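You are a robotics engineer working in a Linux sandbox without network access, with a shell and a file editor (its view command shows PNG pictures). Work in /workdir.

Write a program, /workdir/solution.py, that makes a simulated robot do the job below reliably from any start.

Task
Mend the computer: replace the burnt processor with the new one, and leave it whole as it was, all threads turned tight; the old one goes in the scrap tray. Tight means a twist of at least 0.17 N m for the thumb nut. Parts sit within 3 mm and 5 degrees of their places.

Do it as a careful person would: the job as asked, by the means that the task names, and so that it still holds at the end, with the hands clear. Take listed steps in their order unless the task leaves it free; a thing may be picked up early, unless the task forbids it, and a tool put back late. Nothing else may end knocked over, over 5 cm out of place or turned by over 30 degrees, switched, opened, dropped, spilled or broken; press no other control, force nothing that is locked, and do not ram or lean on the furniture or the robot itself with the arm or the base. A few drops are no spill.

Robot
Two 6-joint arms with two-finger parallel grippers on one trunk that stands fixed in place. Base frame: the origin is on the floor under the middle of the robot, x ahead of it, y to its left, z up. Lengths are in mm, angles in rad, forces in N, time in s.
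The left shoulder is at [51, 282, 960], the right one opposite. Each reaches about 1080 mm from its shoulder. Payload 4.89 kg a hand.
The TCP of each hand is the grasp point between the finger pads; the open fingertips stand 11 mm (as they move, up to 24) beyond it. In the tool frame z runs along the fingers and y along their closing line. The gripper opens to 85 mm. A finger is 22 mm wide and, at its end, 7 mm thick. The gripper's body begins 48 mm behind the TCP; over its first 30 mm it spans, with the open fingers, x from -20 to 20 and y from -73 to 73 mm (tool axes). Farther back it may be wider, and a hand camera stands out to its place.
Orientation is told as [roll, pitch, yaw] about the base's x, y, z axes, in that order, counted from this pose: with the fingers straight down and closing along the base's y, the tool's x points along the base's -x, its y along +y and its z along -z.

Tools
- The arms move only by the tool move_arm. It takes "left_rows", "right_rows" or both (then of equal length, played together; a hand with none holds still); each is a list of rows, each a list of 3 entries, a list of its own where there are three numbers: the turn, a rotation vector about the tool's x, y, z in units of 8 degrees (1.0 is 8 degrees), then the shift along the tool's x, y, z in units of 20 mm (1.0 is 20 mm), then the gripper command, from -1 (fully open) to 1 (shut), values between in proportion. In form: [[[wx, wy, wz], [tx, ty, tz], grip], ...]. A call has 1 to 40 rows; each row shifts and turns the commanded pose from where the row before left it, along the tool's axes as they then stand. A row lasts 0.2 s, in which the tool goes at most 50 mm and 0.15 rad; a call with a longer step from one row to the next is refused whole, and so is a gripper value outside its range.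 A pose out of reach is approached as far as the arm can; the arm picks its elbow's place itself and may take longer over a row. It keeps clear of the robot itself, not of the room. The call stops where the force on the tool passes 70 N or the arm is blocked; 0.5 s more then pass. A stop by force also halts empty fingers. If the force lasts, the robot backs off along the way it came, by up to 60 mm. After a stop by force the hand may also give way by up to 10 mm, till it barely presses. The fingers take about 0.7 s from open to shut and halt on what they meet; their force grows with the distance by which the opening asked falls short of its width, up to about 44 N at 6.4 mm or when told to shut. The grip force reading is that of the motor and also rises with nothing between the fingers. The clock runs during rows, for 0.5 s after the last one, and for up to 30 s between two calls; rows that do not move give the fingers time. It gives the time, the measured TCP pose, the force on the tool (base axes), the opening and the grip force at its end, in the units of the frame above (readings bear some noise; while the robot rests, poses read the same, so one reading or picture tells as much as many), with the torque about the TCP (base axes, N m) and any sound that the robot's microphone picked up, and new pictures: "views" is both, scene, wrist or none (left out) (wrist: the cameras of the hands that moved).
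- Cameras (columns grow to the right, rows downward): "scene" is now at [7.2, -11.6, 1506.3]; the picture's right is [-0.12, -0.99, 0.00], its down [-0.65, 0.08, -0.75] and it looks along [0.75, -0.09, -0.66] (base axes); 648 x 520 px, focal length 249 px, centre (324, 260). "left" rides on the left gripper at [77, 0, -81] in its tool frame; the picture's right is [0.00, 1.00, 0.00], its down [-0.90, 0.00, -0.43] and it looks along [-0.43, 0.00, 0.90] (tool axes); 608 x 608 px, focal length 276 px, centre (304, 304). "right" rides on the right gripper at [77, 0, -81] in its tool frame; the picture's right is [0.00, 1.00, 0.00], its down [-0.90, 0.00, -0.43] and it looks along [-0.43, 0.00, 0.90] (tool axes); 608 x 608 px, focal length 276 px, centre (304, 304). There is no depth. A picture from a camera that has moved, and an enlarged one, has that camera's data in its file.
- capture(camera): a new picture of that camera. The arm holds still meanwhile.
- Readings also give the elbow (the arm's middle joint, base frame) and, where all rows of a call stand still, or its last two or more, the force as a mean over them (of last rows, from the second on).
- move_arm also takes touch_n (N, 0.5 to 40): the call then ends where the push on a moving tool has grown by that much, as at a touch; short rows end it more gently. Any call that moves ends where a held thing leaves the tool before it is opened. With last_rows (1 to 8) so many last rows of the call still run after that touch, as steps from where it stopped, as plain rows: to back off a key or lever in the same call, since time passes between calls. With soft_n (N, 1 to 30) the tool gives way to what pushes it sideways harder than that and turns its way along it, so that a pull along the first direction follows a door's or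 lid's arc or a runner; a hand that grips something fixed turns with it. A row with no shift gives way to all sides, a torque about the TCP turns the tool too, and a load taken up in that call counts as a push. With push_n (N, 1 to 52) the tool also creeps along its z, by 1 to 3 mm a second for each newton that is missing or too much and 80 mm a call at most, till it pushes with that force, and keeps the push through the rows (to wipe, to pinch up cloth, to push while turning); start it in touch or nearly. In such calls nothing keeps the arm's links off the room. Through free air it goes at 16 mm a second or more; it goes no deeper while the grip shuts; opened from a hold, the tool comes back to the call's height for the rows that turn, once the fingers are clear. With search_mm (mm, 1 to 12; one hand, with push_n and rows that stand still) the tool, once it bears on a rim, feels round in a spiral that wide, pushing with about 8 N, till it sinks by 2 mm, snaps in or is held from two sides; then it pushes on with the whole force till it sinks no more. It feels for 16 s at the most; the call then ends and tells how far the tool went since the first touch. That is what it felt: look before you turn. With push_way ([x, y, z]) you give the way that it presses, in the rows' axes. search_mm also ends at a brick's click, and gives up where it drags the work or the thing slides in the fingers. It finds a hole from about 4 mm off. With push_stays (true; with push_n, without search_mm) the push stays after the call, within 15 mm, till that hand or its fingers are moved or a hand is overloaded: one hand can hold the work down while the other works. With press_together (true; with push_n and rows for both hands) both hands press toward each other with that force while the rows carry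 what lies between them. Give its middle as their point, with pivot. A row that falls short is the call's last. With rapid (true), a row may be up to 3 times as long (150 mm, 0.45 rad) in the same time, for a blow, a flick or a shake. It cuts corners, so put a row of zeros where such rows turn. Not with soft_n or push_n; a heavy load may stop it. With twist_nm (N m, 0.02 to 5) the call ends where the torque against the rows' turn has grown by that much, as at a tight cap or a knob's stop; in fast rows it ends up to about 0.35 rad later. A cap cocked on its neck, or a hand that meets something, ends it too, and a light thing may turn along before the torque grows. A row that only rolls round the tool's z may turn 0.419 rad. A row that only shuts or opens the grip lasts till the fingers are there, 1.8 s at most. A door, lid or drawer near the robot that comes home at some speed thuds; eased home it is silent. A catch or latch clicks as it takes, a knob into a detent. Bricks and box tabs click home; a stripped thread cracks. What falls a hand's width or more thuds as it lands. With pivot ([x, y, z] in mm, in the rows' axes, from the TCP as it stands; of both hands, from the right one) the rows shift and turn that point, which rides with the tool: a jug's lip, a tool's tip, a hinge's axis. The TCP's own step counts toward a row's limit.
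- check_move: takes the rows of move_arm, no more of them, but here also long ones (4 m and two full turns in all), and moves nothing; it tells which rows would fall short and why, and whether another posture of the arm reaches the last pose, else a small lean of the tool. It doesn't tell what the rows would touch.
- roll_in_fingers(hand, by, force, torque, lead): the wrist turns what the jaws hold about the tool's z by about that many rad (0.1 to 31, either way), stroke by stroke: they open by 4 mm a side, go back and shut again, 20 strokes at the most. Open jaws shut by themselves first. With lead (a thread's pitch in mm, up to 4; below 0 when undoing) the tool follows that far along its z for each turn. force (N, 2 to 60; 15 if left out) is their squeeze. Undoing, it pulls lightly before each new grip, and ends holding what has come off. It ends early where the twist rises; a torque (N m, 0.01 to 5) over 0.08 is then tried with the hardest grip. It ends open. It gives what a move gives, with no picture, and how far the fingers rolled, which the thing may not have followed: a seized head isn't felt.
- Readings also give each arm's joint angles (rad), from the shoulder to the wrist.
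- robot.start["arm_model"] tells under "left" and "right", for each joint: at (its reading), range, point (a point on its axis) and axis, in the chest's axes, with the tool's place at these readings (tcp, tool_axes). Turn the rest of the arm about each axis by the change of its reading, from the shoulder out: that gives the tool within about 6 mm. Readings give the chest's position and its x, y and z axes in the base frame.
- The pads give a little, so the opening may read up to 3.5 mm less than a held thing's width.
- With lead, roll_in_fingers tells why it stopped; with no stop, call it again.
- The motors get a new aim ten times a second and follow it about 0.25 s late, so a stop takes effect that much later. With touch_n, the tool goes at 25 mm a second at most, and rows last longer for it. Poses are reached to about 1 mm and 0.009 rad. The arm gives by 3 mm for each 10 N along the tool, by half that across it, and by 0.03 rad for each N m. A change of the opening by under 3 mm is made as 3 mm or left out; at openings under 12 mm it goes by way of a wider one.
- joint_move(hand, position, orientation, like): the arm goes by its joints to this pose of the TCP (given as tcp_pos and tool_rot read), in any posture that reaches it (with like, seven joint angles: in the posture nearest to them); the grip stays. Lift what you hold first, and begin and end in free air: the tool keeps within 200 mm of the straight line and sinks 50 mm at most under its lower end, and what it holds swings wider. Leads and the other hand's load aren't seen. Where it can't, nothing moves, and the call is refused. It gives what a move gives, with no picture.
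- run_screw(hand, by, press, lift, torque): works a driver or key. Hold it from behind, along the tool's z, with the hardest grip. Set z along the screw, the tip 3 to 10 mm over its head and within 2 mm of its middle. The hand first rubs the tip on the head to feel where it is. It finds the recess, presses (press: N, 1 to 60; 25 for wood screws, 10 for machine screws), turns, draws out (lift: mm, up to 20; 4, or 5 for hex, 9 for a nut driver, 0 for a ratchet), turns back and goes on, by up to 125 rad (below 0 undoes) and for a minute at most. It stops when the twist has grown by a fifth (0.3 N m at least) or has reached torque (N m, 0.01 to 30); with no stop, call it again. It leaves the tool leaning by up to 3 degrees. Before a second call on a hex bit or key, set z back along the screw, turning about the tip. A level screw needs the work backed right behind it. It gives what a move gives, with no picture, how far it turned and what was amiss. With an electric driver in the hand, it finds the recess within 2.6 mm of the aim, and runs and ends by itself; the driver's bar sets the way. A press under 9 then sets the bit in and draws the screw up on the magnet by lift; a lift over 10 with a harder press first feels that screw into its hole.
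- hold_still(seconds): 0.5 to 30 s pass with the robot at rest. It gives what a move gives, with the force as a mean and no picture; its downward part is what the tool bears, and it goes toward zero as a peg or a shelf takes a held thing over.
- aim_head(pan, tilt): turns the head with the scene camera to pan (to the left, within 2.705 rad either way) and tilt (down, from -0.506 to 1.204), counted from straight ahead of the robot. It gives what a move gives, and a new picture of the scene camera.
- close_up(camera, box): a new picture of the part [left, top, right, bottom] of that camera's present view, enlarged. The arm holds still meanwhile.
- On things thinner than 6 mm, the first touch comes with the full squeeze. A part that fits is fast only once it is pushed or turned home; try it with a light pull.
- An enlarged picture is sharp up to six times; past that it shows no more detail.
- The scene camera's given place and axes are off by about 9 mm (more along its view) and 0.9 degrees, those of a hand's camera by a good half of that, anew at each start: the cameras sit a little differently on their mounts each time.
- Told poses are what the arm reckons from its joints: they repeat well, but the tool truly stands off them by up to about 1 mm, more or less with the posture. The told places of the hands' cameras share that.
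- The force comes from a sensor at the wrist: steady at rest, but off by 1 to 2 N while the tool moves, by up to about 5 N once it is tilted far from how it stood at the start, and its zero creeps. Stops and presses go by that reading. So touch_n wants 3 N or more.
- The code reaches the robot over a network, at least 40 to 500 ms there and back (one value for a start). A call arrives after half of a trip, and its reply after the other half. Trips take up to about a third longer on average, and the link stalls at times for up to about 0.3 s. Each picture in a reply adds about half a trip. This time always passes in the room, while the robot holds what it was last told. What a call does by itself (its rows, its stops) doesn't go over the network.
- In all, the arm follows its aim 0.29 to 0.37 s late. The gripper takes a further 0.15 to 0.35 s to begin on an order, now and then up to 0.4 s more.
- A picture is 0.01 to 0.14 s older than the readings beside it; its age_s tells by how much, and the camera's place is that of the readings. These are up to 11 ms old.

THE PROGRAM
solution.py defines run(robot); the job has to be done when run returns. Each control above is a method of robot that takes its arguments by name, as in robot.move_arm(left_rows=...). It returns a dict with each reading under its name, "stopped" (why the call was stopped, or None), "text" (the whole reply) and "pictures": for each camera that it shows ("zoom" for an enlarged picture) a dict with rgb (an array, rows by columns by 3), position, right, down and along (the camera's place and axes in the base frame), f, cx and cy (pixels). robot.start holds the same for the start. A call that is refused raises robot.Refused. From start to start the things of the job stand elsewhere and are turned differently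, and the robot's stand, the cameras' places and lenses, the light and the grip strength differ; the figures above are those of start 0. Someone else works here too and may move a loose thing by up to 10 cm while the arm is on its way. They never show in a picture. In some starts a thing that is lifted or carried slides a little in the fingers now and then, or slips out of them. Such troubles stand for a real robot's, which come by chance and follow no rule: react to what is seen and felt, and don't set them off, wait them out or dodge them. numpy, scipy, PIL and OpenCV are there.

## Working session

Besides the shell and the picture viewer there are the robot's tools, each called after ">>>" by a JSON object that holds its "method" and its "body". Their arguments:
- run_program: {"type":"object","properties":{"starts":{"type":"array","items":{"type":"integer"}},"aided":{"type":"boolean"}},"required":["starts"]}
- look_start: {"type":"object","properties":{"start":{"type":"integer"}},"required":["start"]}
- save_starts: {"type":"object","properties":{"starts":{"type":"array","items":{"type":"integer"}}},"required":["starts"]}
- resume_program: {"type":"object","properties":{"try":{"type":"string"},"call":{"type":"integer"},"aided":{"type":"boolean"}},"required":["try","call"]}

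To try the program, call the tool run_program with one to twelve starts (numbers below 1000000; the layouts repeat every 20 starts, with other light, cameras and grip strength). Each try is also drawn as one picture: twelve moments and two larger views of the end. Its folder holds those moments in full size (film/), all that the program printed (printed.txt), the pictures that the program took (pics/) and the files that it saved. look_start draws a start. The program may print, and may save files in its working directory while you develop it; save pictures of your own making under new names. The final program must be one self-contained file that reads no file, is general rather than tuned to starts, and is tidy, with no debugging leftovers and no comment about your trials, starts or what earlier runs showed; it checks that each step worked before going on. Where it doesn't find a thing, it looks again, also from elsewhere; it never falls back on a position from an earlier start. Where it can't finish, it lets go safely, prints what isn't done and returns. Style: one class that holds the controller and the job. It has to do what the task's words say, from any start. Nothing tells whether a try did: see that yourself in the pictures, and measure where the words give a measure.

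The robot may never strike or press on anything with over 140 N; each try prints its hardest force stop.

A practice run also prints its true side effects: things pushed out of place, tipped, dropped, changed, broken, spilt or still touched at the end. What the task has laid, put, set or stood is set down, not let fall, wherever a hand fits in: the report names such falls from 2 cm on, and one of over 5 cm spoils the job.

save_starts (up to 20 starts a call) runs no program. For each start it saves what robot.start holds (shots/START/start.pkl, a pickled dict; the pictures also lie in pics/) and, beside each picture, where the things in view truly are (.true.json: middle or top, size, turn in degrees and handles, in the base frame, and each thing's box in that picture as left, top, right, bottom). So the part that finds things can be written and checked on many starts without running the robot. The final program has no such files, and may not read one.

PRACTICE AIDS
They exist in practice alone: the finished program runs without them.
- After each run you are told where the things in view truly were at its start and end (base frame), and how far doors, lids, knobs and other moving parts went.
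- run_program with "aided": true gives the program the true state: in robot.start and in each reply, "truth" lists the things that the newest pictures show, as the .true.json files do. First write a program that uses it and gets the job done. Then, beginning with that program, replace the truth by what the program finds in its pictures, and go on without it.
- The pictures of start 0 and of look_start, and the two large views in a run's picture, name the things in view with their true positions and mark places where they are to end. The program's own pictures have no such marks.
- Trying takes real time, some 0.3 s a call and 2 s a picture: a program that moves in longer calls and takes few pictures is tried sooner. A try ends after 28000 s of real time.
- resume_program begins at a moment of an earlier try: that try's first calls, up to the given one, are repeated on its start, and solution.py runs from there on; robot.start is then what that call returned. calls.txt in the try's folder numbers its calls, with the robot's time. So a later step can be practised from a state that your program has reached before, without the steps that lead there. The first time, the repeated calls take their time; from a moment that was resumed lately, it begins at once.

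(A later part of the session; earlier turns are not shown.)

```bash
cd /workdir; sed -n 420,900p dev/main.py
```

```text
        return np.maximum(np.maximum(lack, floor - points[..., 2].min(1)), 0)

    def travel(self, goal):
        """Rise, pass over what lies between and come down to the goal; gives whether it got there."""
        self.anchor()
        path = self.between(self.aimed(), goal, 28)
        far = norm((goal - path[0])[:2, 3]) > 25 or norm(lean_of(goal) - lean_of(path[0])) > 0.5
        own = np.array([pose[2, 3] for pose in path])
        heights = own + self.lift_needed(path, 45 if far else 0)
        heights = np.minimum(np.maximum.accumulate(heights), np.maximum.accumulate(heights[::-1])[::-1])
        index = np.arange(len(path))
        heights = (heights - 22 * abs(index[:, None] - index)).max(1)
        path = [raised(pose, lift) for pose, lift in zip(path, heights - own)]
        stop = heights[0] - own[0] > 1 and self.line(path[0], 20)
        stop = stop or self.follow(path[1:])
        if not stop and heights[-1] - own[-1] > 1:
            stop = self.line(goal, 5, touch_n=6)
        return not stop

    def withdraw(self):
        self.travel(self.base[self.hand] @ flat((540, 430 * SIDES[self.hand], 1030)))

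    def use(self, hand):
        if hand != self.hand:
            self.withdraw()
            self.hand = hand

    # ---------------------------------------------------------------- seeing

    @staticmethod
    def view_of(picture):
        axes = np.column_stack([picture[key] for key in ('right', 'down', 'along')])
        return SimpleNamespace(rgb=np.asarray(picture['rgb'], np.float32), f=picture['f'],
                               centre=np.array([picture['cx'], picture['cy']], float),
                               pose=frame(picture['position'], Rotation.from_matrix(axes).as_rotvec()))

    def capture(self):
        view = self.view_of(self.robot.capture(camera=self.hand)['pictures'][self.hand])
        view.pose = self.where() @ self.mount[self.hand]
        return view

    def close_up(self, kind, pose, margin):
        """An enlarged picture, by the hand in use, of the place where a part should be."""
        lens = self.lens[self.hand]
        lens.pose = self.where() @ self.mount[self.hand]
        corners = list(product(*((-h - margin, h + margin) for h in kind.size[:2]), (0, kind.size[2])))
        spots = self.pixels(lens, carried(pose, corners))
        width = min(lens.rgb.shape[:2])
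        side = int(np.clip(np.ptp(spots, axis=0).max(), width / 6, width))
        left, top = np.clip((spots.min(0) + spots.max(0) - side) / 2, 0, width - side).astype(int).tolist()
        reply = self.robot.close_up(camera=self.hand, box=[left, top, left + side, top + side])
        view = self.view_of(reply['pictures']['zoom'])
        view.pose = lens.pose
        return view

    @staticmethod
    def pixels(view, points):
        local = (points - view.pose[:3, 3]) @ view.pose[:3, :3]
        return view.centre + view.f * local[..., :2] / np.maximum(local[..., 2:], 1.0)

    @staticmethod
    def on_plane(view, pixels, z):
        rays = np.c_[(pixels - view.centre) / view.f, np.ones(len(pixels))] @ view.pose[:3, :3].T
        return view.pose[:3, 3] + rays * (z - view.pose[2, 3]) / np.minimum(rays[:, 2:], -1e-3)

    @staticmethod
    def sample(view, pixels):
        where = (pixels.reshape(len(pixels), -1, 2) - 0.5).astype(np.float32)
        values = cv2.remap(view.rgb, where, None, cv2.INTER_LINEAR, borderMode=cv2.BORDER_REPLICATE)
        return values.reshape(pixels.shape[:-1] + (3,))

    @staticmethod
    def is_blue(rgb):
        red, green, blue = np.moveaxis(rgb, -1, 0)
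        return (blue - red > 0.2 * blue) & (blue > 1.1 * green) & (blue > 50)

    @staticmethod
    def peaks(profiles, steps):
        """Where along each profile it is highest, between its samples, and how high it is there."""
        inner = profiles[:, 1:-1]
        summits = np.where((inner >= profiles[:, :-2]) & (inner > profiles[:, 2:]), inner, 0)
        index, rows = summits.argmax(1), np.arange(len(profiles))
        before, top, after = (profiles[rows, index + k] for k in range(3))
        shift = np.clip(0.5 * (before - after) / (before - 2 * top + after - 1e-9), -1, 1)
        return steps[index + 1] + shift * (steps[1] - steps[0]), summits[rows, index]

    def tint(self, view, pose, points):
        return np.median(self.sample(view, self.pixels(view, carried(pose, points))), axis=0) + 1

    @staticmethod
    def outline(view, kind, pose):
        """The points of the edges that the camera sees, and their directions, in the part's frame."""
        to_eye = carried(inv(pose), view.pose[:3, 3]) - kind.edges[:, 0]
        along, one, other = np.einsum('nij,nj->in', kind.edges[:, 1:], to_eye) / norm(to_eye, axis=1)
        seen = ((one * other < 0) | (np.minimum(one, other) > 1.1)) & (abs(along) < 0.75)
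        return kind.edges[seen, 0], kind.edges[seen, 1]

    def match(self, view, kind, variants, span, cell):
        """Slide each pose variant over a level square. Gives (score, pose) pairs, best first."""
        eye, top = view.pose[:3, 3], np.median(kind.edges[kind.edges[:, 2, 2] > -1, 0, 2])
        plane = np.median([pose[2, 3] for pose in variants]) + top
        drawings = []
        for pose in variants:
            points, ways = self.outline(view, kind, pose)
            some = slice(None, None, 1 + len(points) // 160)
            ends = (self.on_plane(view, self.pixels(view, carried(pose, p[some])), plane)[:, :2]
                    for p in (points, points + ways))
            drawings.append(tuple(ends))
        steps = int(span / cell)
        drawn = np.concatenate([points for points, _ in drawings])
        corner = drawn.min(0) - (steps + 1) * cell
        count = ((drawn.max(0) - corner) / cell).astype(int) + steps + 3
        x, y = corner[:, None, None] + np.indices(count) * cell
        blur = 0.4 * cell * view.f / (eye[2] - plane)
        smooth = SimpleNamespace(rgb=cv2.GaussianBlur(view.rgb, (0, 0), blur))
        image = self.sample(smooth, self.pixels(view, np.dstack([x, y, 0 * x + plane])))
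        dx, dy = (cv2.Sobel(image, -1, *order) / 8 for order in ((0, 1), (1, 0)))
        xx, yy, xy = (cv2.GaussianBlur((a * b).sum(2), (0, 0), 0.8)
                      for a, b in ((dx, dx), (dy, dy), (dx, dy)))
        angles = np.arange(16, dtype=np.float32)[:, None, None] * np.float32(np.pi / 8)
        fits = ((yy - xx) * np.cos(angles) - 2 * xy * np.sin(angles)) / (xx + yy + 80)
        windows = sliding_window_view(fits, (2 * steps + 1,) * 2, axis=(1, 2))
        found = []
        for pose, (points, ahead) in zip(variants, drawings):
            row, column = np.round((points - corner) / cell).astype(int).T - steps
            way = np.round(np.arctan2(*(ahead - points).T[::-1]) * 16 / np.pi).astype(int) % 16
            scores = windows[way, row, column].mean(0)
            shift = (np.array(np.unravel_index(scores.argmax(), scores.shape)) - steps) * cell
            shift *= (eye[2] - pose[2, 3] - top) / (eye[2] - plane)
            found.append((scores.max(), frame((*shift, 0)) @ pose))
        return sorted(found, key=first, reverse=True)

    def trace(self, view, kind, pose, reach):
        """Look for each edge point up to reach mm across its edge."""
        points, ways = self.outline(view, kind, pose)
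        spots = self.pixels(view, carried(pose, points))
        along = self.pixels(view, carried(pose, points + ways)) - spots
        along /= norm(along, axis=1, keepdims=True) + 1e-9
        across = along[:, ::-1] * (1, -1)
        scale = view.f / norm(carried(pose, points).mean(0) - view.pose[:3, 3])
        sharpness = max(1.0, 0.16 * scale)
        steps = np.arange(-1, 1.001, 0.5 / (reach * scale + 3)) * (reach * scale + 3)
        strip = (spots[:, None, None] + across[:, None, None] * steps[:, None, None]
                 + along[:, None, None] * np.linspace(-0.6, 0.6, 5)[:, None] * scale)
        slope = gaussian_filter1d(self.sample(view, strip).mean(2), 2 * sharpness, 1, order=1)
        contrast = norm(slope, axis=2) * 5 * sharpness
        nearness = np.exp(-0.5 * (steps / (reach * scale)) ** 2)
        offset, strength = self.peaks(np.sqrt(contrast) * nearness, steps)
        inside = ((spots > 6) & (spots < np.array(view.rgb.shape[1::-1]) - 6)).all(1)
        good = inside & (strength ** 2 > 12)
        return SimpleNamespace(view=view, points=points[good], across=across[good] / scale,
                               spots=(spots + across * offset[:, None])[good], slack=max(0.35, 0.5 / scale),
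                               tried=max(inside.sum(), 0.6 * len(points)))

    def misses(self, trace, pose):
        spots = self.pixels(trace.view, carried(pose, trace.points))
        return ((spots - trace.spots) * trace.across).sum(1)

    def fit(self, views, kind, pose, free=LEVEL_AXES, reaches=(2.0, 1.0, 0.6)):
        """Adjust the free axes of the pose (x, y, z and the turns about them) to the edges seen.

        Gives the pose and, for the worst view, the share of the edges that lie where it says.
        """
        free = [axis for axis in free if axis != 5 or kind.period]
        units = np.array([1, 1, 1, 0.02, 0.02, 0.02])

        def moved(values):
            change = np.zeros(6)
            change[free] = values
            return pose @ frame(*np.split(change * units, 2))

        def errors(values):
            trial = moved(values)
            return np.concatenate([self.misses(trace, trial) for trace in traces] + [0.02 * values])

        for reach in reaches:
            traces = [self.trace(view, kind, pose, reach) for view in views]
            pose = moved(least_squares(errors, np.zeros(len(free)), loss='cauchy',
                                       f_scale=reach / 4, max_nfev=15).x)
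        return pose, min((abs(self.misses(t, pose)) < t.slack).sum() / t.tried for t in traces)

    def support(self, views, kind, pose):
        """How well the worst view bears out a pose, each being allowed a small shift of its own."""
        fits = [self.fit([view], kind, pose, (0, 1), (1.0, 0.6)) for view in views]
        return min(share * (norm((own - pose)[:3, 3]) < 1.4) for own, share in fits)

    def refine(self, views, kind, pose):
        """Fit a pose: flat and on a known level, unless the views clearly show it otherwise."""
        if kind in (BOARD, SOCKET):
            pose = self.fit(views, kind, flat((*pose[:2, 3], 0), yaw_of(pose)))[0]
            return pose, self.support(views, kind, pose)
        leaning = self.fit(views, kind, pose, ALL_AXES)[0]
        pose = self.fit(views, kind, flat(pose[:3, 3], yaw_of(pose)), UPRIGHT_AXES)[0]
        levels = (0, CIRCUIT_BOARD, kind.level) + (TRAY_FLOOR, RAILS) * (kind.name == 'chip')
        step = min((level - pose[2, 3] for level in levels), key=abs)
        if abs(step) < (1.5 if len(views) > 1 else 3.0):
            pose = self.fit(views, kind, raised(pose, step))[0]
        support, rival = self.support(views, kind, pose), self.support(views, kind, leaning)
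        if rival > support + 0.1 and norm(lean_of(leaning)) > 0.06:
            return leaning, rival
        return pose, support

    def turned_to_mark(self, view, kind, pose):
        """The pose, turned by quarters till the yellow mark is where it belongs; None if unclear."""
        turned = [pose @ flat(yaw=quarters * np.pi / 2) for quarters in range(4)]
        tints = np.array([self.tint(view, option, MARKS[kind.name]) for option in turned])
        yellowness = (tints[:, :2].min(1) - tints[:, 2]) / tints.max(1)
        return turned[yellowness.argmax()] if np.diff(np.sort(yellowness))[-1] > 0.2 else None

    def has_colours(self, thing, view, kind, pose):
        def tint(rows):
            return self.tint(view, pose, np.array(rows)[:, 0])

        if kind is CHIP:
            rim, lid = tint(oblong(18.2, 18.2, 2, corner=8)), tint(oblong(14, 14, 6, corner=8))
            if thing is self.new:
                return rim[1] > rim[0] and lid[0] > 1.3 * rim[0] and np.ptp(lid) < 0.35 * lid.max()
            return rim[0] > rim[1]
        if kind is FAN:
            return tint(ring(5, 12)).sum() > 1.15 * tint(ring(24.3, 12)).sum()
        if kind is BAR:
            red, green, _ = tint(oblong(4, 28, 6))
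            return red > 1.1 * green
        if kind is COOLER:
            red, _, blue = tint(ring(5.7, 38.2, at=(0, STUD)) + ring(5.7, 38.2, at=(0, -STUD)))
            return red > 1.05 * blue
        if kind is TRAY:
            red, green, blue = tint(oblong(41, 48.5, 22, corner=12))
            return min(red, green) > 1.08 * blue and red > 0.85 * green
        if kind is NUT:
            top = tint(ring(8, 14.7))
            return np.ptp(top) < 0.5 * top.max()
        return True

    def is_other(self, thing, pose):
        """Whether the thing's twin is known to be at this pose."""
        return any(other is not thing and other.kinds == thing.kinds and other.pose is not None
                   and norm((other.pose - pose)[:3, 3] * (1, 1, 0.3)) < 8 for other in self.things)

    def candidates(self, thing, view, kind, guess, heights, span, cell, leans=(0,)):
        """The likeliest poses round a guess, at any turn and at these heights and leans."""
        count = max(1, int(kind.period * norm(kind.size[:2]) / (2.2 * cell))) | 1
        yaws = yaw_of(guess) + kind.period * (np.arange(count) - count // 2) / count
        tips = [frame(turn=(*(lean * way), 0)) for lean in leans for way in circle(8 if lean else 1)]
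        turned = [flat(yaw=yaw) @ tip for yaw in yaws for tip in tips]
        variants = [flat((*guess[:2, 3], z)) @ pose for z in heights for pose in turned]
        return [pose for score, pose in self.match(view, kind, variants, span, cell)[:4]
                if score > 0.3 and not self.is_other(thing, pose)]

    def best_fit(self, thing, view, kind, poses):
        """The best sighting, in a list, that the view bears out from one of these poses."""
        best = []
        for pose in poses:
            if norm(lean_of(pose)) > 0.1:
                pose = self.fit([view], kind, pose, ALL_AXES, (4.0, 2.0))[0]
            pose = self.fit([view], kind, pose, UPRIGHT_AXES, (2.0, 1.2))[0]
            pose, support = self.refine([view], kind, pose)
            if support > 0.62 and self.has_colours(thing, view, kind, pose) and not self.is_other(thing, pose):
                best = likeliest(best + [sighting(kind, pose, support)])[:1]
                if support > 0.78:
                    break
        return best

    def recognise(self, thing, view, guess):
        """The ways in which the thing may lie near the guess in a close view, the likeliest first."""
        anywhere = np.arange(-7, STUD_TOP + 10, 12) if thing in self.parts else [0]
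        stages = [[(guess.kind, guess.pose, [guess.pose[2, 3]], 14, 1.2 if thing is self.board else 0.7)],
                  [(thing.kind, guess.pose, anywhere, 32, 1.2)]]
        if thing.fallen:
            stages = [stages[0] + [(kind, guess.pose, anywhere, 40, 1.2) for kind in thing.kinds],
                      [(kind, guess.pose, anywhere[1::2], 40, 1.5, (0.3, 0.6)) for kind in thing.kinds]]
        found = []
        for searches in stages:
            for kind, *search in searches:
                found += self.best_fit(thing, view, kind, self.candidates(thing, view, kind, *search))
            if any(seen.support > 0.78 for seen in found):
                break
        for seen in found:
            if thing is self.new and seen.kind is CHIP:
                seen.pose = self.turned_to_mark(view, CHIP, seen.pose)
        return likeliest(seen for seen in found if seen.pose is not None)

    def vantage(self, point, distance, earlier=()):
        """Bring a hand camera to look down on a point, from another side than earlier views did."""
        def bearing(camera):
            return (camera[:3, 3] - point) / norm(camera[:3, 3] - point)

        options = []
        for hand in [self.hand] if self.load else SIDES:
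            toward = carried(self.base[hand], (60, 420 * SIDES[hand], 0))[:2] - point[:2]
            axis = np.array([-toward[1], toward[0], 0]) / norm(toward)
            stand_off = flat((77 - (0.12 if self.load else 0.28) * distance, 0, distance - 81))
            poses = [frame(point, lean * axis) @ flat(yaw=yaw) @ stand_off
                     for lean in (0, 0.2, 0.4, 0.6) for yaw in np.arange(8) * np.pi / 4]
            for pose, lift in zip(poses, self.lift_needed(poses, 70)):
                pose = raised(pose, lift)
                reach, winding = self.posture(hand, pose)
                parallax = min([0.4] + [norm(bearing(pose @ self.mount[hand]) - bearing(view.pose))
                                        for view in earlier])
                if reach > 5 and abs(winding) < WRIST_RANGE - 0.3:
                    options.append((60 * norm(lean_of(pose)) + 5 * abs(np.sin(2 * yaw_of(pose)))
                                    + self.effort(hand, pose) - 0.3 * min(reach, 70) - 120 * parallax,
                                    hand, pose))
        if not options:
            return False
        _, hand, pose = min(options, key=first)
        self.use(hand)
        self.travel(pose)
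        return True

    def confirm(self, thing, sightings, views):
        """Note how the thing lies if these views agree on one of the sightings; gives whether they do."""
        best = likeliest(sighting(seen.kind, *self.refine(views, seen.kind, seen.pose))
                         for seen in sightings)[0]
        if best.support > 0.5:
            thing.kind, thing.pose, thing.views = best.kind, best.pose, views[-2:]
        return best.support > 0.5

    def is_still_there(self, thing):
        return self.confirm(thing, [thing], thing.views + [self.close_up(thing.kind, thing.pose, 6)])

    def inspect(self, thing, guess, looks=1):
        """Look closely at where the thing should be, till views from two sides agree on its pose."""
        taken, last, found = [], None, []
        while len(taken) < (5 if last else looks):
            middle = (25, -10, 16) if thing is self.board else (0, 0, guess.kind.size[2])
            if not self.vantage(carried(guess.pose, middle), 260 if thing is self.board else 180, taken):
                break
            taken.append(self.close_up(guess.kind, guess.pose, 10 if last else 45 if thing.fallen else 26))
            latest = self.recognise(thing, taken[-1], guess)
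            if latest and last and self.confirm(thing, latest + found * thing.fallen, [last, taken[-1]]):
                return True
            if latest:
                guess, last, found = latest[0], taken[-1], latest
        return False

    def sightings(self, thing, view, yaw, leans):
        """Where and how in a wide picture the thing may lie."""
        middle = self.on_plane(view, view.centre[None] - (0, 0.35 * view.f), 0)[0]
        for kind, offset in product(thing.kinds if thing.fallen else [thing.kind],
                                    product((-100, 0, 100), repeat=2)):
            guess = flat(middle + (*offset, 0), yaw)
            low = thing not in self.parts or not self.is_on_board(guess, 60)
            heights = (0,) if low else (0, 22, 45, 70)
            for pose in self.candidates(thing, view, kind, guess, heights, 54, 1.5, leans)[:2]:
                free = ALL_AXES if any(leans) else LEVEL_AXES if low else UPRIGHT_AXES
                pose, support = self.fit([view], kind, pose, free, (2.5, 1.5))
                if (-20 < pose[2, 3] < 100 and self.has_colours(thing, view, kind, pose)
                        and not self.is_other(thing, pose)):
                    yield sighting(kind, pose, support)

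    def search(self, thing, views, yaw=0.0, leans=(0,)):
        """Look over wide pictures for the thing, and closely at what may be it, the likeliest first."""
        found, tried = [], []
        for count, view in enumerate(views):
            found += self.sightings(thing, view, yaw, leans)
            for seen in likeliest(found):
                if (seen.support > max(0.85 - 0.04 * count, 0.5)
                        and all(norm((seen.pose - other)[:2, 3]) > 8 for other in tried)):
                    tried.append(seen.pose)
                    if self.inspect(thing, seen):
                        return True
        return False

    def locate(self, thing):
        """Find the thing where it was last, or else anywhere on and round the mat."""
        last = np.eye(4) if thing.pose is None else thing.pose
        if self.search(thing, self.overviews) if thing.pose is None else self.inspect(thing, thing, 2):
            return
        print('Looking for the %s.' % thing.name)
        stations = [last[:2, 3]] + sorted(product((-150, 0, 150), range(-300, 301, 150)),
                                          key=lambda station: norm(station - last[:2, 3]))
        for distance, leans in ((290, (0,)), (220, (0,)), (220, (0.5,)))[:3 if thing in self.parts else 2]:
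            views = (self.capture() for station in stations if self.vantage(np.r_[station, 0.0], distance))
            if self.search(thing, views, yaw_of(last), leans):
                return
            thing.fallen = thing in self.parts
        raise RuntimeError('the %s is nowhere to be seen' % thing.name)

    def is_on_board(self, pose, margin=0):
        return (self.board.pose is not None
                and abs(carried(inv(self.board.pose), pose[:3, 3])[:2] - (25, -10)).max() < 95 + margin)

    # ---------------------------------------------------------------- calibrating

    def blue_patches(self, view):
        """The pixels of the blue patches in a view, the largest first."""
        blue = self.is_blue(cv2.GaussianBlur(view.rgb, (0, 0), 1)).astype(np.uint8)
        _, labels, stats, _ = cv2.connectedComponentsWithStats(blue)
        return [np.argwhere(labels == label)[:, ::-1] + 0.5
                for label in 1 + np.argsort(-stats[1:, cv2.CC_STAT_AREA])[:8]]

    def as_mat(self, view, patch, tolerance):
        """The pose in the base frame of a patch that has the mat's shape, or None."""
        eye = view.pose[:3, 3]
        points = self.on_plane(view, patch, eye[2] - 750)
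        middle, sides, angle = cv2.minAreaRect(points[:, :2].astype(np.float32))
        scales = 2 * MAT / np.maximum(np.sort(sides), 1)
        if abs(scales[0] / scales[1] - 1) > tolerance or not 0.7 < scales[1] < 1.4:
            return None
        yaw = wrapped(np.radians(angle) + np.pi / 2 * (sides[0] > sides[1]), np.pi)
        return flat(eye + (np.r_[middle, eye[2] - 750] - eye) * scales[1], yaw)

    def find_mat(self):
        for pan, tilt in ((0, 0.75), (0.3, 0.65), (-0.3, 0.65), (0, 0.95), (0, 0.5)):
            wide = self.view_of(self.robot.aim_head(pan=pan, tilt=tilt)['pictures']['scene'])
            for patch in self.blue_patches(wide):
                if self.as_mat(wide, patch, 0.25) is None:
                    continue
                box = np.r_[np.maximum(patch.min(0) - 10, 0), np.minimum(patch.max(0) + 10, wide.rgb.shape[1::-1])]
                close = self.view_of(self.robot.close_up(camera='scene', box=box.astype(int).tolist())['pictures']['zoom'])
                for part in self.blue_patches(close)[:1]:
                    mat = self.as_mat(close, part, 0.1)
                    if mat is not None:
                        return mat
        raise RuntimeError('the work mat is nowhere to be seen')

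    def fix_on_grid(self, view):
        """Set the view's pose by the lines printed on the mat; gives whether they were clear."""
        lines = np.array([(x, y, 1, 0) for x in range(-100, 101, GRID) for y in np.arange(-262.5, 263, 12.5) if y % GRID]
                         + [(x, y, 0, 1) for y in range(-250, 251, GRID) for x in np.arange(-137.5, 138, 12.5) if x % GRID])
        points, normals = (np.c_[pair, np.zeros(len(lines))] for pair in (lines[:, :2], lines[:, 2:]))
        start = view.pose

        def errors(change):
            view.pose = start @ frame(change[:3], change[3:] / 200)
            misses = ((self.on_plane(view, spots, 0) - points[seen]) * normals[seen]).sum(1)
            return misses * 200 / norm(points[seen] - start[:3, 3], axis=1)

        for reach in (18, 8, 3, 2):
            steps = np.arange(-reach - 3, reach + 3.01, 0.25)
            strips = self.pixels(view, points[:, None, None] + normals[:, None, None] * steps[:, None, None]
                                 + normals[:, None, None, (1, 0, 2)] * np.arange(-5, 6)[:, None])
            colours = self.sample(view, strips)
            brightness = np.log(colours.mean(2)[..., :2].sum(-1) + 5)
            ridges = -gaussian_filter1d(brightness, 3, 1, order=2, mode='nearest')
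            offsets, strength = self.peaks(ridges[:, 12:-12], steps[12:-12])
            seen = ((self.is_blue(colours).mean((1, 2)) > 0.97)
                    & ((strips > 0) & (strips < view.rgb.shape[1::-1])).all((1, 2, 3)))
            if seen.sum() < 40:
                return False
            seen &= strength > 0.5 * np.median(strength[seen])
            spots = self.pixels(view, (points + normals * offsets[:, None])[seen])
            change = np.zeros(6)
            for scale in (reach / 3, reach / 10):
                change = least_squares(errors, change, loss='cauchy', f_scale=scale).x
            misses = errors(change)
            start = view.pose
        return np.percentile(abs(misses), 70) < 0.2

    def calibrate(self, hand):
        """Learn from the mat's grid where this arm stands and how its camera sits on the hand.

        Gives the pictures taken for it.
        """
        self.use(hand)
        side, shots = SIDES[hand], []
        nominal, ahead = self.mount[hand], flat((0, 0, 200))

        def errors(change):
            self.base[hand] = frame(change[:3], change[3:6] / 200) @ rough
            self.mount[hand] = nominal @ frame(change[6:9], change[9:] / 200)
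            misses = [twist_of(inv(view.pose @ ahead) @ self.base[hand] @ told @ self.mount[hand] @ ahead)
                      for told, view in shots]
            return np.r_[(np.array(misses) * (1, 1, 1, 150, 150, 150)).ravel(),
                         change[:6] / 400, change[6:] / 100]

        self.travel(flat((-40, 150 * side, 190)))
        view = self.capture()
        for patch in self.blue_patches(view)[:1]:
            points = self.on_plane(view, patch, 0)[:, :2] * (-1, side)
            excess = (np.percentile(points, 99.9, axis=0) - MAT) * (-1, side)
            self.base[hand] = flat((*-excess, 0)) @ self.base[hand]
        rough = self.base[hand]
        for (x, y, z), (roll, pitch), yaw in STANCES:
            pose = frame((x, y * side, z), (roll * side, pitch, 0)) @ flat(yaw=yaw * side)
            if self.spare(hand, raised(pose, -40)) > 0 and self.travel(pose):
                view = self.capture()
                if self.fix_on_grid(view):
                    shots.append((self.told(hand), view))
                    misses = errors(least_squares(errors, np.zeros(12), loss='soft_l1', f_scale=0.3).x)
```

```bash
cd /workdir; sed -n 900,1410p dev/main.py
```

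```text
                    misses = errors(least_squares(errors, np.zeros(12), loss='soft_l1', f_scale=0.3).x)
        if len(shots) < 4 or np.percentile(abs(misses), 80) > 0.8:
            raise RuntimeError('the %s camera could not be calibrated on the mat' % hand)
        return [view for _, view in shots]

    # ---------------------------------------------------------------- handling

    def place_of(self, thing):
        """Where a part belongs. The fan goes by the cooler, which has some play on the studs."""
        cooler, fan = self.stack[:2]
        if thing is fan and self.is_seated(cooler):
            return cooler.pose @ inv(cooler.home) @ fan.home
        return self.seat @ thing.home

    def is_seated(self, thing, tolerance=1.5):
        """Whether a part was last seen in its place in the computer; tolerance is for its height."""
        pose = inv(self.seat @ thing.home) @ thing.pose
        return (thing.kind is thing.kinds[0] and norm(pose[:2, 3]) < 2.4
                and (thing.kind is NUT or abs(yaw_of(pose)) < 0.065)
                and abs(carried(pose, self.hull(thing.kind, [0]))[:, 2]).max() < tolerance)

    def is_on_stud(self, thing):
        x, y, z = carried(inv(self.seat), thing.pose[:3, 3])
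        return thing.kind is NUT and np.hypot(x, abs(y) - STUD) < 2.4 and NUT.level - 3 < z < STUD_TOP - 1.8

    def grasp(self, kind, yaw, tilt, inset=0.0):
        """The hand's pose in a part's frame; tilt is its turn about the closing line."""
        return (flat((0, inset, kind.tip + 11 * abs(np.sin(tilt))), yaw) @ frame(turn=(0, tilt, 0))
                @ flat((0, 0, self.fingertips(2 * kind.size[0]))))

    def grasps(self, thing):
        """The grasps to carry a thing by, as it lies."""
        kind, seated = thing.kind, self.is_seated(thing, 8)
        yaws = np.arange(4) * np.pi / 2
        if not kind.period:
            yaws = np.arange(12) * np.pi / 6
        elif seated or kind.size[0] != kind.size[1]:
            yaws = yaws[1::2]
        grasps = [self.grasp(kind, *angles) for angles in product(yaws, [0] if seated else np.arange(-3, 4) * 0.15)]
        return [grasp for grasp in grasps if norm(lean_of(thing.pose @ grasp)) < 0.7]

    def rated(self, thing, pose, grasps):
        """Those grasps on a thing at this pose that a hand reaches, as (cost, hand, grasp), the best first."""
        options = []
        for grasp, hand in product(grasps, SIDES):
            holding = pose @ grasp
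            spare = self.spare(hand, holding)
            if spare > 0:
                misses = sum((abs(holding[:3, 1] @ tried[:3, 1]) > 0.95) + (used == hand) * (holding[:3, 0] @ tried[:3, 0] > 0.99)
                             for used, tried in thing.missed)
                options.append((75 * (norm(lean_of(grasp)) + norm(lean_of(holding))) + self.effort(hand, holding)
                                + 50 * self.crowding(holding, thing) + self.strain(spare) + 15 * misses, hand, grasp))
        return sorted(options, key=first)

    def turning_grasps(self, kind):
        return [self.grasp(kind, side * np.pi / 2, 0) for side in (-1, 1)] if kind.inset is None else [
            self.grasp(kind, np.pi / 2, STEEP, kind.inset)]

    def turning_cost(self, thing, pose):
        """How awkward it is to take hold of a fallen thing at this pose so as to turn it over."""
        return min([300] + [cost - 150 * norm(lean_of(grasp))
                            for cost, _, grasp in self.rated(thing, pose, self.turning_grasps(thing.kind))])

    def best_goal(self, thing, hand, hold, goals):
        """Of (cost, pose) goals for a thing held so, the best that the hand reaches, or None."""
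        options = []
        for cost, goal in goals:
            pose = goal @ inv(hold)
            spare = self.spare(hand, pose)
            if spare > 0:
                options.append((cost + 2 * abs(self.posture(hand, pose)[1]) + self.strain(spare), goal))
        options = [(cost + 50 * self.crowding(goal @ inv(hold), thing), goal)
                   for cost, goal in sorted(options, key=first)[:10]]
        return min(options, key=first, default=None)

    def plan(self, thing, goals, grasps):
        """The hand and grasp that serve best to bring the thing to one of the goals, or None."""
        options = []
        for cost, hand, grasp in self.rated(thing, thing.pose, grasps)[:24]:
            goal = self.best_goal(thing, hand, inv(grasp), goals)
            if goal is not None:
                options.append((cost + goal[0], hand, grasp))
        return min(options, key=first)[1:] if options else None

    def plan_fitting(self, part):
        """Plan to put a part in its place, by a grasp that is upright and closes across the line of the studs."""
        yaws = np.arange(8) * np.pi / 4 if part.kind is NUT else [0]
        return self.plan(part, [(0, self.place_of(part) @ flat(yaw=yaw)) for yaw in yaws],
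                         [grasp for grasp in self.grasps(part) if grasp[2, 2] > 0.999
                          and (part.kind is NUT or abs((part.home @ grasp)[0, 1]) > 0.9)])

    def free_spots(self, thing):
        """Places on the mat with room round them, near the computer and in reach of both arms, with their costs."""
        kind, yaw = thing.kind, yaw_of(self.seat)
        margin = SimpleNamespace(size=kind.size + (14, 14 if kind.size[1] < 22 else 6, 0))
        if kind is not thing.kinds[0]:
            margin.size[:2] = margin.size[:2].max()
        poses = [flat((x, y, 0), yaw) for x in range(-130, 131, 15) for y in range(-245, 246, 15)]
        points = np.array([carried(pose, self.hull(margin, [0])) for pose in poses])
        middles = points.mean(1)
        level, over = self.distances(points, thing)
        rooms = np.min([(level - 0.35 * np.maximum(-over, kind.size[2])).min((0, 2)),
                        (MAT - abs(points[..., :2])).min((1, 2)) + 12,
                        norm(points - self.stands[0][:3, 3], axis=2).min(1) - 60], axis=0)
        costs = (0.12 * norm(middles - self.seat[:3, 3], axis=1) + 0.004 * kind.size[2] * middles[:, 0]
                 - 5 * np.minimum(rooms, 6 if kind is thing.kinds[0] else 25))
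        spots = []
        for side in (-1, 1):
            for k in [k for k in np.argsort(costs) if rooms[k] > -5 and middles[k, 1] * side > 0][:16:2]:
                shared = min(self.spare(hand, raised(poses[k], 30)) for hand in SIDES) > 10
                spots.append((costs[k] - 5 * shared, poses[k]))
        return spots

    def free_places(self, thing):
        """Goals on the mat; for a thing that has fallen over, such as suit turning it up again."""
        kind, spots = thing.kind, self.free_spots(thing)
        if kind is not thing.kinds[0]:
            return [(cost + self.turning_cost(thing, pose @ flat(yaw=turn)), pose @ flat(yaw=turn))
                    for cost, pose in spots for turn in np.arange(8) * np.pi / 4]
        turns = (0, np.pi) + (np.pi / 2, -np.pi / 2) * int(kind.size[0] == kind.size[1])
        return [(cost + 20 * abs(turn), pose @ flat(yaw=turn)) for cost, pose in spots for turn in turns]

    def righting_places(self, thing):
        """Goals on the mat at which a fallen thing is turned toward upright."""
        turned = frame(turn=thing.kind.righting)
        corners = carried(turned, self.hull(thing.kind))
        turned[:3, 3] = -np.r_[corners.mean(0)[:2], corners[:, 2].min()]
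        return [(cost, pose @ flat(yaw=turn) @ turned)
                for cost, pose in self.free_spots(thing) for turn in np.arange(8) * np.pi / 4]

    def tray_places(self):
        """Goals in the tray; the farther off it stands, the more the hand has to lean."""
        return [(100 * abs(lean) + 10 * abs(np.cos(yaw)),
                 self.tray.pose @ flat((0, 0, TRAY_FLOOR + 20 * abs(np.sin(lean))), yaw)
                 @ frame(turn=(lean, 0, 0)))
                for yaw in np.arange(4) * np.pi / 2 for lean in np.linspace(-0.6, 0.6, 13)]

    def grip(self, thing, hand, grasp, winding=None):
        """Close the fingers on the thing after a last look at it; gives whether they have it."""
        kind = thing.kind
        width = 2 * kind.size[0]

        def grasping():
            pose = thing.pose @ grasp
            return pose if winding is None else self.wound(hand, pose, winding)

        self.use(hand)
        self.opening[hand] = width + SPREAD
        if self.travel(raised(grasping(), kind.size[2] - kind.tip + 14)) and self.is_still_there(thing):
            self.line_up(grasping())
            if self.lower(grasping()) < 2.5:
                self.fingers(0)
                if abs(self.gap() - width) < 2:
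                    self.load, self.hold = thing, inv(self.where()) @ thing.pose
                    self.hold[1, 3], thing.missed = 0, []
                    return True
                self.fingers(width + SPREAD)
            thing.missed.append((hand, grasping()))
        return False

    def release(self):
        thing, self.load = self.load, None
        thing.pose = self.where() @ self.hold
        self.fingers(2 * thing.kind.size[0] + SPREAD)

    def pick(self, thing, hand, grasp):
        """Take the thing up, off its thread or out of its guides; gives whether it is held."""
        threaded = self.is_on_stud(thing)
        if not self.grip(thing, hand, grasp, -WRIST_RANGE if threaded else None):
            return False
        stuck = threaded and not self.unscrew()
        if not stuck:
            guided = self.is_on_board(thing.pose)
            height = max(thing.kind.level + thing.kind.entry - thing.pose[2, 3], 0) * guided + 6
            stuck = self.line(raised(self.aimed(), height), 4, touch_n=PULL)
        if stuck and self.load:
            self.release()
        return self.load is not None

    def check_hold(self):
        """See how the load sits in the fingers now, as it may have slid or tipped in them."""
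        kind, hand = self.load.kind, self.where()
        before = hand @ self.hold
        view = self.close_up(kind, before, 10)
        pad = flat((0, 0, 6 - self.fingertips(self.gap())))
        slid = [hand @ pad @ frame((0, 0, drop), (0, pitch, 0)) @ inv(pad) @ self.hold
                for drop in np.arange(-12, 3, 2.0) for pitch in np.arange(-0.6, 0.61, 0.06)]
        pose, support = self.fit([view], kind, before, UPRIGHT_AXES)
        for _, start in [(support, pose)] + self.match(view, kind, slid, 12, 0.6)[:3]:
            other, rival = self.fit([view], kind, start, ALL_AXES)
            if rival > support + 0.07:
                pose, support = other, rival
        if support > 0.5:
            self.hold = inv(hand) @ pose

    def hover(self, goal, height):
        """Bring the load over a goal and see how it is held; gives whether it got there."""
        for _ in range(4):
            before = self.hold
            arrived = self.travel(raised(goal, height) @ inv(before))
            if self.load is None:
                break
            if arrived:
                self.check_hold()
                if abs(twist_of(inv(before) @ self.hold) * (1, 1, 1, 40, 40, 40)).max() < 2:
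                    return True
        return False

    def touch_down(self, goal):
        """Lower the load till it bears; gives how far over the goal that is."""
        pose, force = goal @ inv(self.hold), 7.0 if self.load.kind is COOLER else 4.5
        self.line_up(pose)
        return self.lower(raised(pose, -4), force) - 4 if self.load else np.inf

    def put_aside(self, places=None):
        """Set the load down on a free place of the mat; gives False if it was lost on the way."""
        thing, places = self.load, places or self.free_places
        goals = places(thing)
        for slack in (4.5, 4.5, 12, 25):
            choice = self.best_goal(thing, self.hand, self.hold, goals)
            if choice is None:
                break
            goal = choice[1]
            down = self.hover(goal, 17) and self.touch_down(goal) < slack - min(thing.kind.tip, 0)
            if self.load is None:
                return False
            if down:
                self.release()
                thing.fallen = thing.kind is not thing.kinds[0]
                return True
            goals = [option for option in goals if norm((option[1] - goal)[:2, 3]) > 30]
            goals = goals or places(thing)
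        raise RuntimeError('there is no free place for the %s' % thing.name)

    def insert(self):
        """Lower the load into its place in the computer; gives whether it got there."""
        thing = self.load
        kind = thing.kind
        depth = 7.5 if kind is NUT else 3.0 if kind is CHIP else 1.8
        narrow = kind in (NUT, CHIP)
        for count, shift in enumerate(((0, 0), (0, 0), (0, 0), (1, 0), (0, 1), (-1, 0), (0, -1))):
            if count == 2:
                self.follow_board()
            goal = self.place_of(thing)
            if kind is NUT:
                goal = goal @ flat(yaw=WRIST_RANGE - self.posture(self.hand, goal @ inv(self.hold))[1])
            if self.load is None or not self.hover(goal, kind.entry + 10):
                break
            if norm(lean_of(self.hold)) > (0.08 if narrow else 0.3) or narrow and abs(self.hold[0, 3]) > 1.5:
                break
            left = self.touch_down(flat((*shift, 0)) @ goal)
            if self.load is None:
                break
            if -2.5 < left < depth:
                return True
            self.line(raised(self.aimed(), kind.entry + 10 - left), 4, touch_n=2 * PULL)
        return False

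    # ---------------------------------------------------------------- threads

    def comes_free(self):
        """Pull lightly at the nut in the fingers; gives whether it follows."""
        start = self.aimed()
        stop = self.line(raised(start, 5), 1.3, touch_n=6)
        if stop:
            self.line(start)
        return not stop

    def regrip(self, winding, rise):
        """Let go of the nut, wind the wrist back and take hold of it again."""
        nut, depth = self.load, self.hold[2, 3]
        self.release()
        self.line(raised(self.aimed(), rise))
        self.wind(winding)
        self.load, self.hold = nut, flat((0, 0, depth))
        self.fingers(0)

    def unscrew(self):
        """Turn the nut in the fingers off its stud, stroke by stroke; gives whether it came off."""
        for _ in range(12):
            self.wind(WRIST_RANGE)
            if self.load and (self.where() @ self.hold)[2, 3] > NUT.level + 3.5 and self.comes_free():
                return True
            if self.load:
                self.regrip(-WRIST_RANGE, PITCH * WRIST_RANGE / np.pi)
            if self.load is None:
                break
        return False

    def run_down(self):
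        """Turn the nut in the fingers down its stud till it bears, and let go of it."""
        engaged = False
        for _ in range(12):
            if not engaged:
                self.line(raised(self.aimed(), -1.2))
            if self.load is None or self.wind(-WRIST_RANGE, twist_nm=0.1):
                break
            if not engaged and self.comes_free():
                self.wind(WRIST_RANGE)
                self.lower(raised(self.aimed(), -8))
            elif self.load:
                self.regrip(WRIST_RANGE, -PITCH * WRIST_RANGE / np.pi * engaged)
                engaged = True
        if self.load:
            self.release()

    def twist_tight(self):
        """Turn the nut in the fingers on in small steps; gives the highest twist that it bore."""
        def torque():
            return self.state[self.hand + '_wrist_torque'][2]

        self.release()
        self.state = self.robot.hold_still(seconds=0.5)
        zero, twist, highest = torque(), 0.0, 0.0
        self.fingers(0)
        for _ in range(45):
            self.roll(-0.06)
            twist, before = torque() - zero, twist
            highest = max(highest, (twist + before) / 2)
            if highest >= TWIST:
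                break
        self.fingers(2 * NUT.size[0] + SPREAD)
        return highest

    # ---------------------------------------------------------------- the job

    def survey(self):
        for self.hand in SIDES:
            self.withdraw()
        self.base = dict.fromkeys(SIDES, inv(self.find_mat()))
        self.overviews = [view for pair in zip(self.calibrate('right'), self.calibrate('left'))
                          for view in pair]
        self.locate(self.board)
        self.seat = self.board.pose
        for part, y in zip(self.parts, (0, 0, 0, 0, 0, STUD, -STUD)):
            part.home = flat((0, y, part.kind.level))
            if part is not self.new:
                part.pose = self.seat @ part.home
        self.locate(self.new)
        self.stands.append(self.new.pose)
        self.locate(self.tray)

    def follow_board(self):
        """Look whether the mainboard still lies where it did, and take the seat along if not."""
        before = self.board.pose
        self.locate(self.board)
        motion = self.board.pose @ inv(before)
        if norm((motion @ self.seat - self.seat)[:2, 3]) > 1.0 or abs(yaw_of(motion)) > 0.015:
            for part in self.parts:
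                if self.is_seated(part, 60):
                    part.pose = motion @ part.pose
            self.seat = motion @ self.seat
        else:
            self.board.pose = before

    def check_on(self, part):
        """Locate a part; if it is not in its place in the computer as expected, the board too."""
        expected = self.is_seated(part, 60)
        self.locate(part)
        if expected and not self.is_seated(part):
            self.follow_board()
            self.locate(part)

    def shift_aside(self, part):
        plan = self.plan(part, self.free_places(part), self.grasps(part))
        if plan is None:
            raise RuntimeError('the %s is out of reach' % part.name)
        return self.pick(part, *plan) and self.put_aside()

    def turn_up(self, part):
        """Turn a fallen part a step toward upright, or first lay it where the hand has room for that."""
        kind = part.kind
        alike = np.arange(0, 2 * np.pi - 0.1, kind.period or np.pi / 12)
        part.pose = min((part.pose @ flat(yaw=yaw) for yaw in alike), key=lambda pose: self.turning_cost(part, pose))
        plan = (self.is_parked(part) and self.turning_cost(part, part.pose) < 45
                and self.plan(part, self.righting_places(part), self.turning_grasps(kind)))
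        if not plan:
            self.shift_aside(part)
        elif self.pick(part, *plan) and self.put_aside(self.righting_places):
            body = part.pose @ kind.body
            part.kind = max(part.kinds, key=lambda other: (body @ inv(other.body))[2, 2])
            part.pose = body @ inv(part.kind.body)

    def is_parked(self, part):
        """Whether a part lies flat on the mat, clear of the computer and the tray."""
        return (abs(carried(part.pose, self.hull(part.kind, [0]))[:, 2]).max() < 2.5
                and not self.is_on_board(part.pose, part.kind.size[:2].min())
                and norm((part.pose - self.tray.pose)[:2, 3]) > TRAY.size[1])

    def take_off(self, part):
        for _ in range(TRIES):
            self.check_on(part)
            if self.is_parked(part) or self.shift_aside(part):
                return
        raise RuntimeError('the %s could not be taken off' % part.name)

    def scrap(self):
        chip = self.burnt
        for _ in range(TRIES):
            self.locate(self.tray)
            self.check_on(chip)
            place = carried(inv(self.tray.pose), chip.pose[:3, 3])
            if (abs(place[:2]) < TRAY.size[:2] - 15).all() and place[2] < TRAY_FLOOR + 6:
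                return
            plan = self.plan(chip, self.tray_places(), self.grasps(chip))
            if plan is None:
                self.shift_aside(chip)
            elif self.pick(chip, *plan):
                self.into_tray()
        raise RuntimeError('the burnt processor could not be put in the tray')

    def into_tray(self):
        chip, tray = self.load, self.tray
        for attempt in range(3):
            if attempt and self.load:
                self.locate(tray)
            choice = self.load and self.best_goal(chip, self.hand, self.hold, self.tray_places())
            if (choice and self.hover(choice[1], TRAY.size[2] + 12) and self.is_still_there(tray)
                    and self.touch_down(choice[1]) < 10 and self.load):
                self.release()
        if self.load:
            self.put_aside()

    def read_socket(self):
        """Take the exact seat from the empty socket, and the processor's turn from its yellow mark."""
        socket = item('socket', SOCKET)
        for _ in range(3):
            for view in socket.views if self.inspect(socket, sighting(SOCKET, self.seat), 2) else ():
                marked = self.turned_to_mark(view, SOCKET, socket.pose)
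                if marked is not None:
                    self.seat = socket.pose
                    self.new.home = raised(inv(self.seat) @ marked, CHIP.level)
                    return
            self.follow_board()
        raise RuntimeError('the socket and its yellow mark could not be made out')

    def fit_in(self, part):
        resumed = False
        for _ in range(TRIES + 1):
            self.check_on(part)
            if self.is_seated(part):
                return
            plan = part.kind is part.kinds[0] and self.plan_fitting(part)
            if part.kind is not part.kinds[0]:
                self.turn_up(part)
            elif plan and part.kind is NUT and self.is_seated(part, NUT.entry - 2) and not resumed:
                resumed = self.grip(part, *plan, WRIST_RANGE)
                if resumed:
                    self.run_down()
            elif plan is None or norm(lean_of(part.pose)) > 0.1:
                self.shift_aside(part)
            elif self.pick(part, *plan):
                if not self.insert():
                    if self.load:
                        self.put_aside()
                elif part.kind is NUT:
                    self.run_down()
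                else:
                    self.release()
        raise RuntimeError('the %s could not be put in its place' % part.name)

    def tighten(self, nut):
        bears = True
        for _ in range(TRIES):
            self.fit_in(nut)
            plan = self.plan_fitting(nut)
            if plan and self.grip(nut, *plan, 2.2 if bears else WRIST_RANGE):
                if not bears:
                    self.run_down()
                elif self.twist_tight() > 1.25 * TIGHT:
                    return
                bears = not bears
        raise RuntimeError('the %s could not be turned tight' % nut.name)

    def clear(self):
        """Set down what is still held, and take the hand away."""
        try:
            if self.load:
                self.put_aside()
        except (RuntimeError, self.robot.Refused):
            if self.load:
                self.lower(raised(self.aimed(), -(self.where() @ self.hold)[2, 3] - 12))
            if self.load:
                self.release()
        self.withdraw()

    def steps(self):
        return ([('find the computer, the new processor and the tray', self.survey, ())]
                + [('take off the ' + part.name, self.take_off, (part,)) for part in self.stack[::-1]]
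                + [('scrap the burnt processor', self.scrap, ()),
                   ('read the mark of the socket', self.read_socket, ()),
                   ('fit the new processor', self.fit_in, (self.new,))]
                + [('put back the ' + part.name, self.fit_in, (part,)) for part in self.stack]
                + [('tighten the ' + nut.name, self.tighten, (nut,)) for nut in self.nuts]
                + [('see that the burnt processor is still in the tray', self.scrap, ())])

    def run(self):
        steps = self.steps()
        try:
            while steps:
                _, action, arguments = steps[0]
                action(*arguments)
                print('Done:', steps.pop(0)[0])
        except (RuntimeError, self.robot.Refused) as trouble:
            print('Stopped, as %s.' % trouble)
            print('Not done:', '; '.join(step[0] for step in steps))
        self.clear()


def run(robot):
    Job(robot).run()
```

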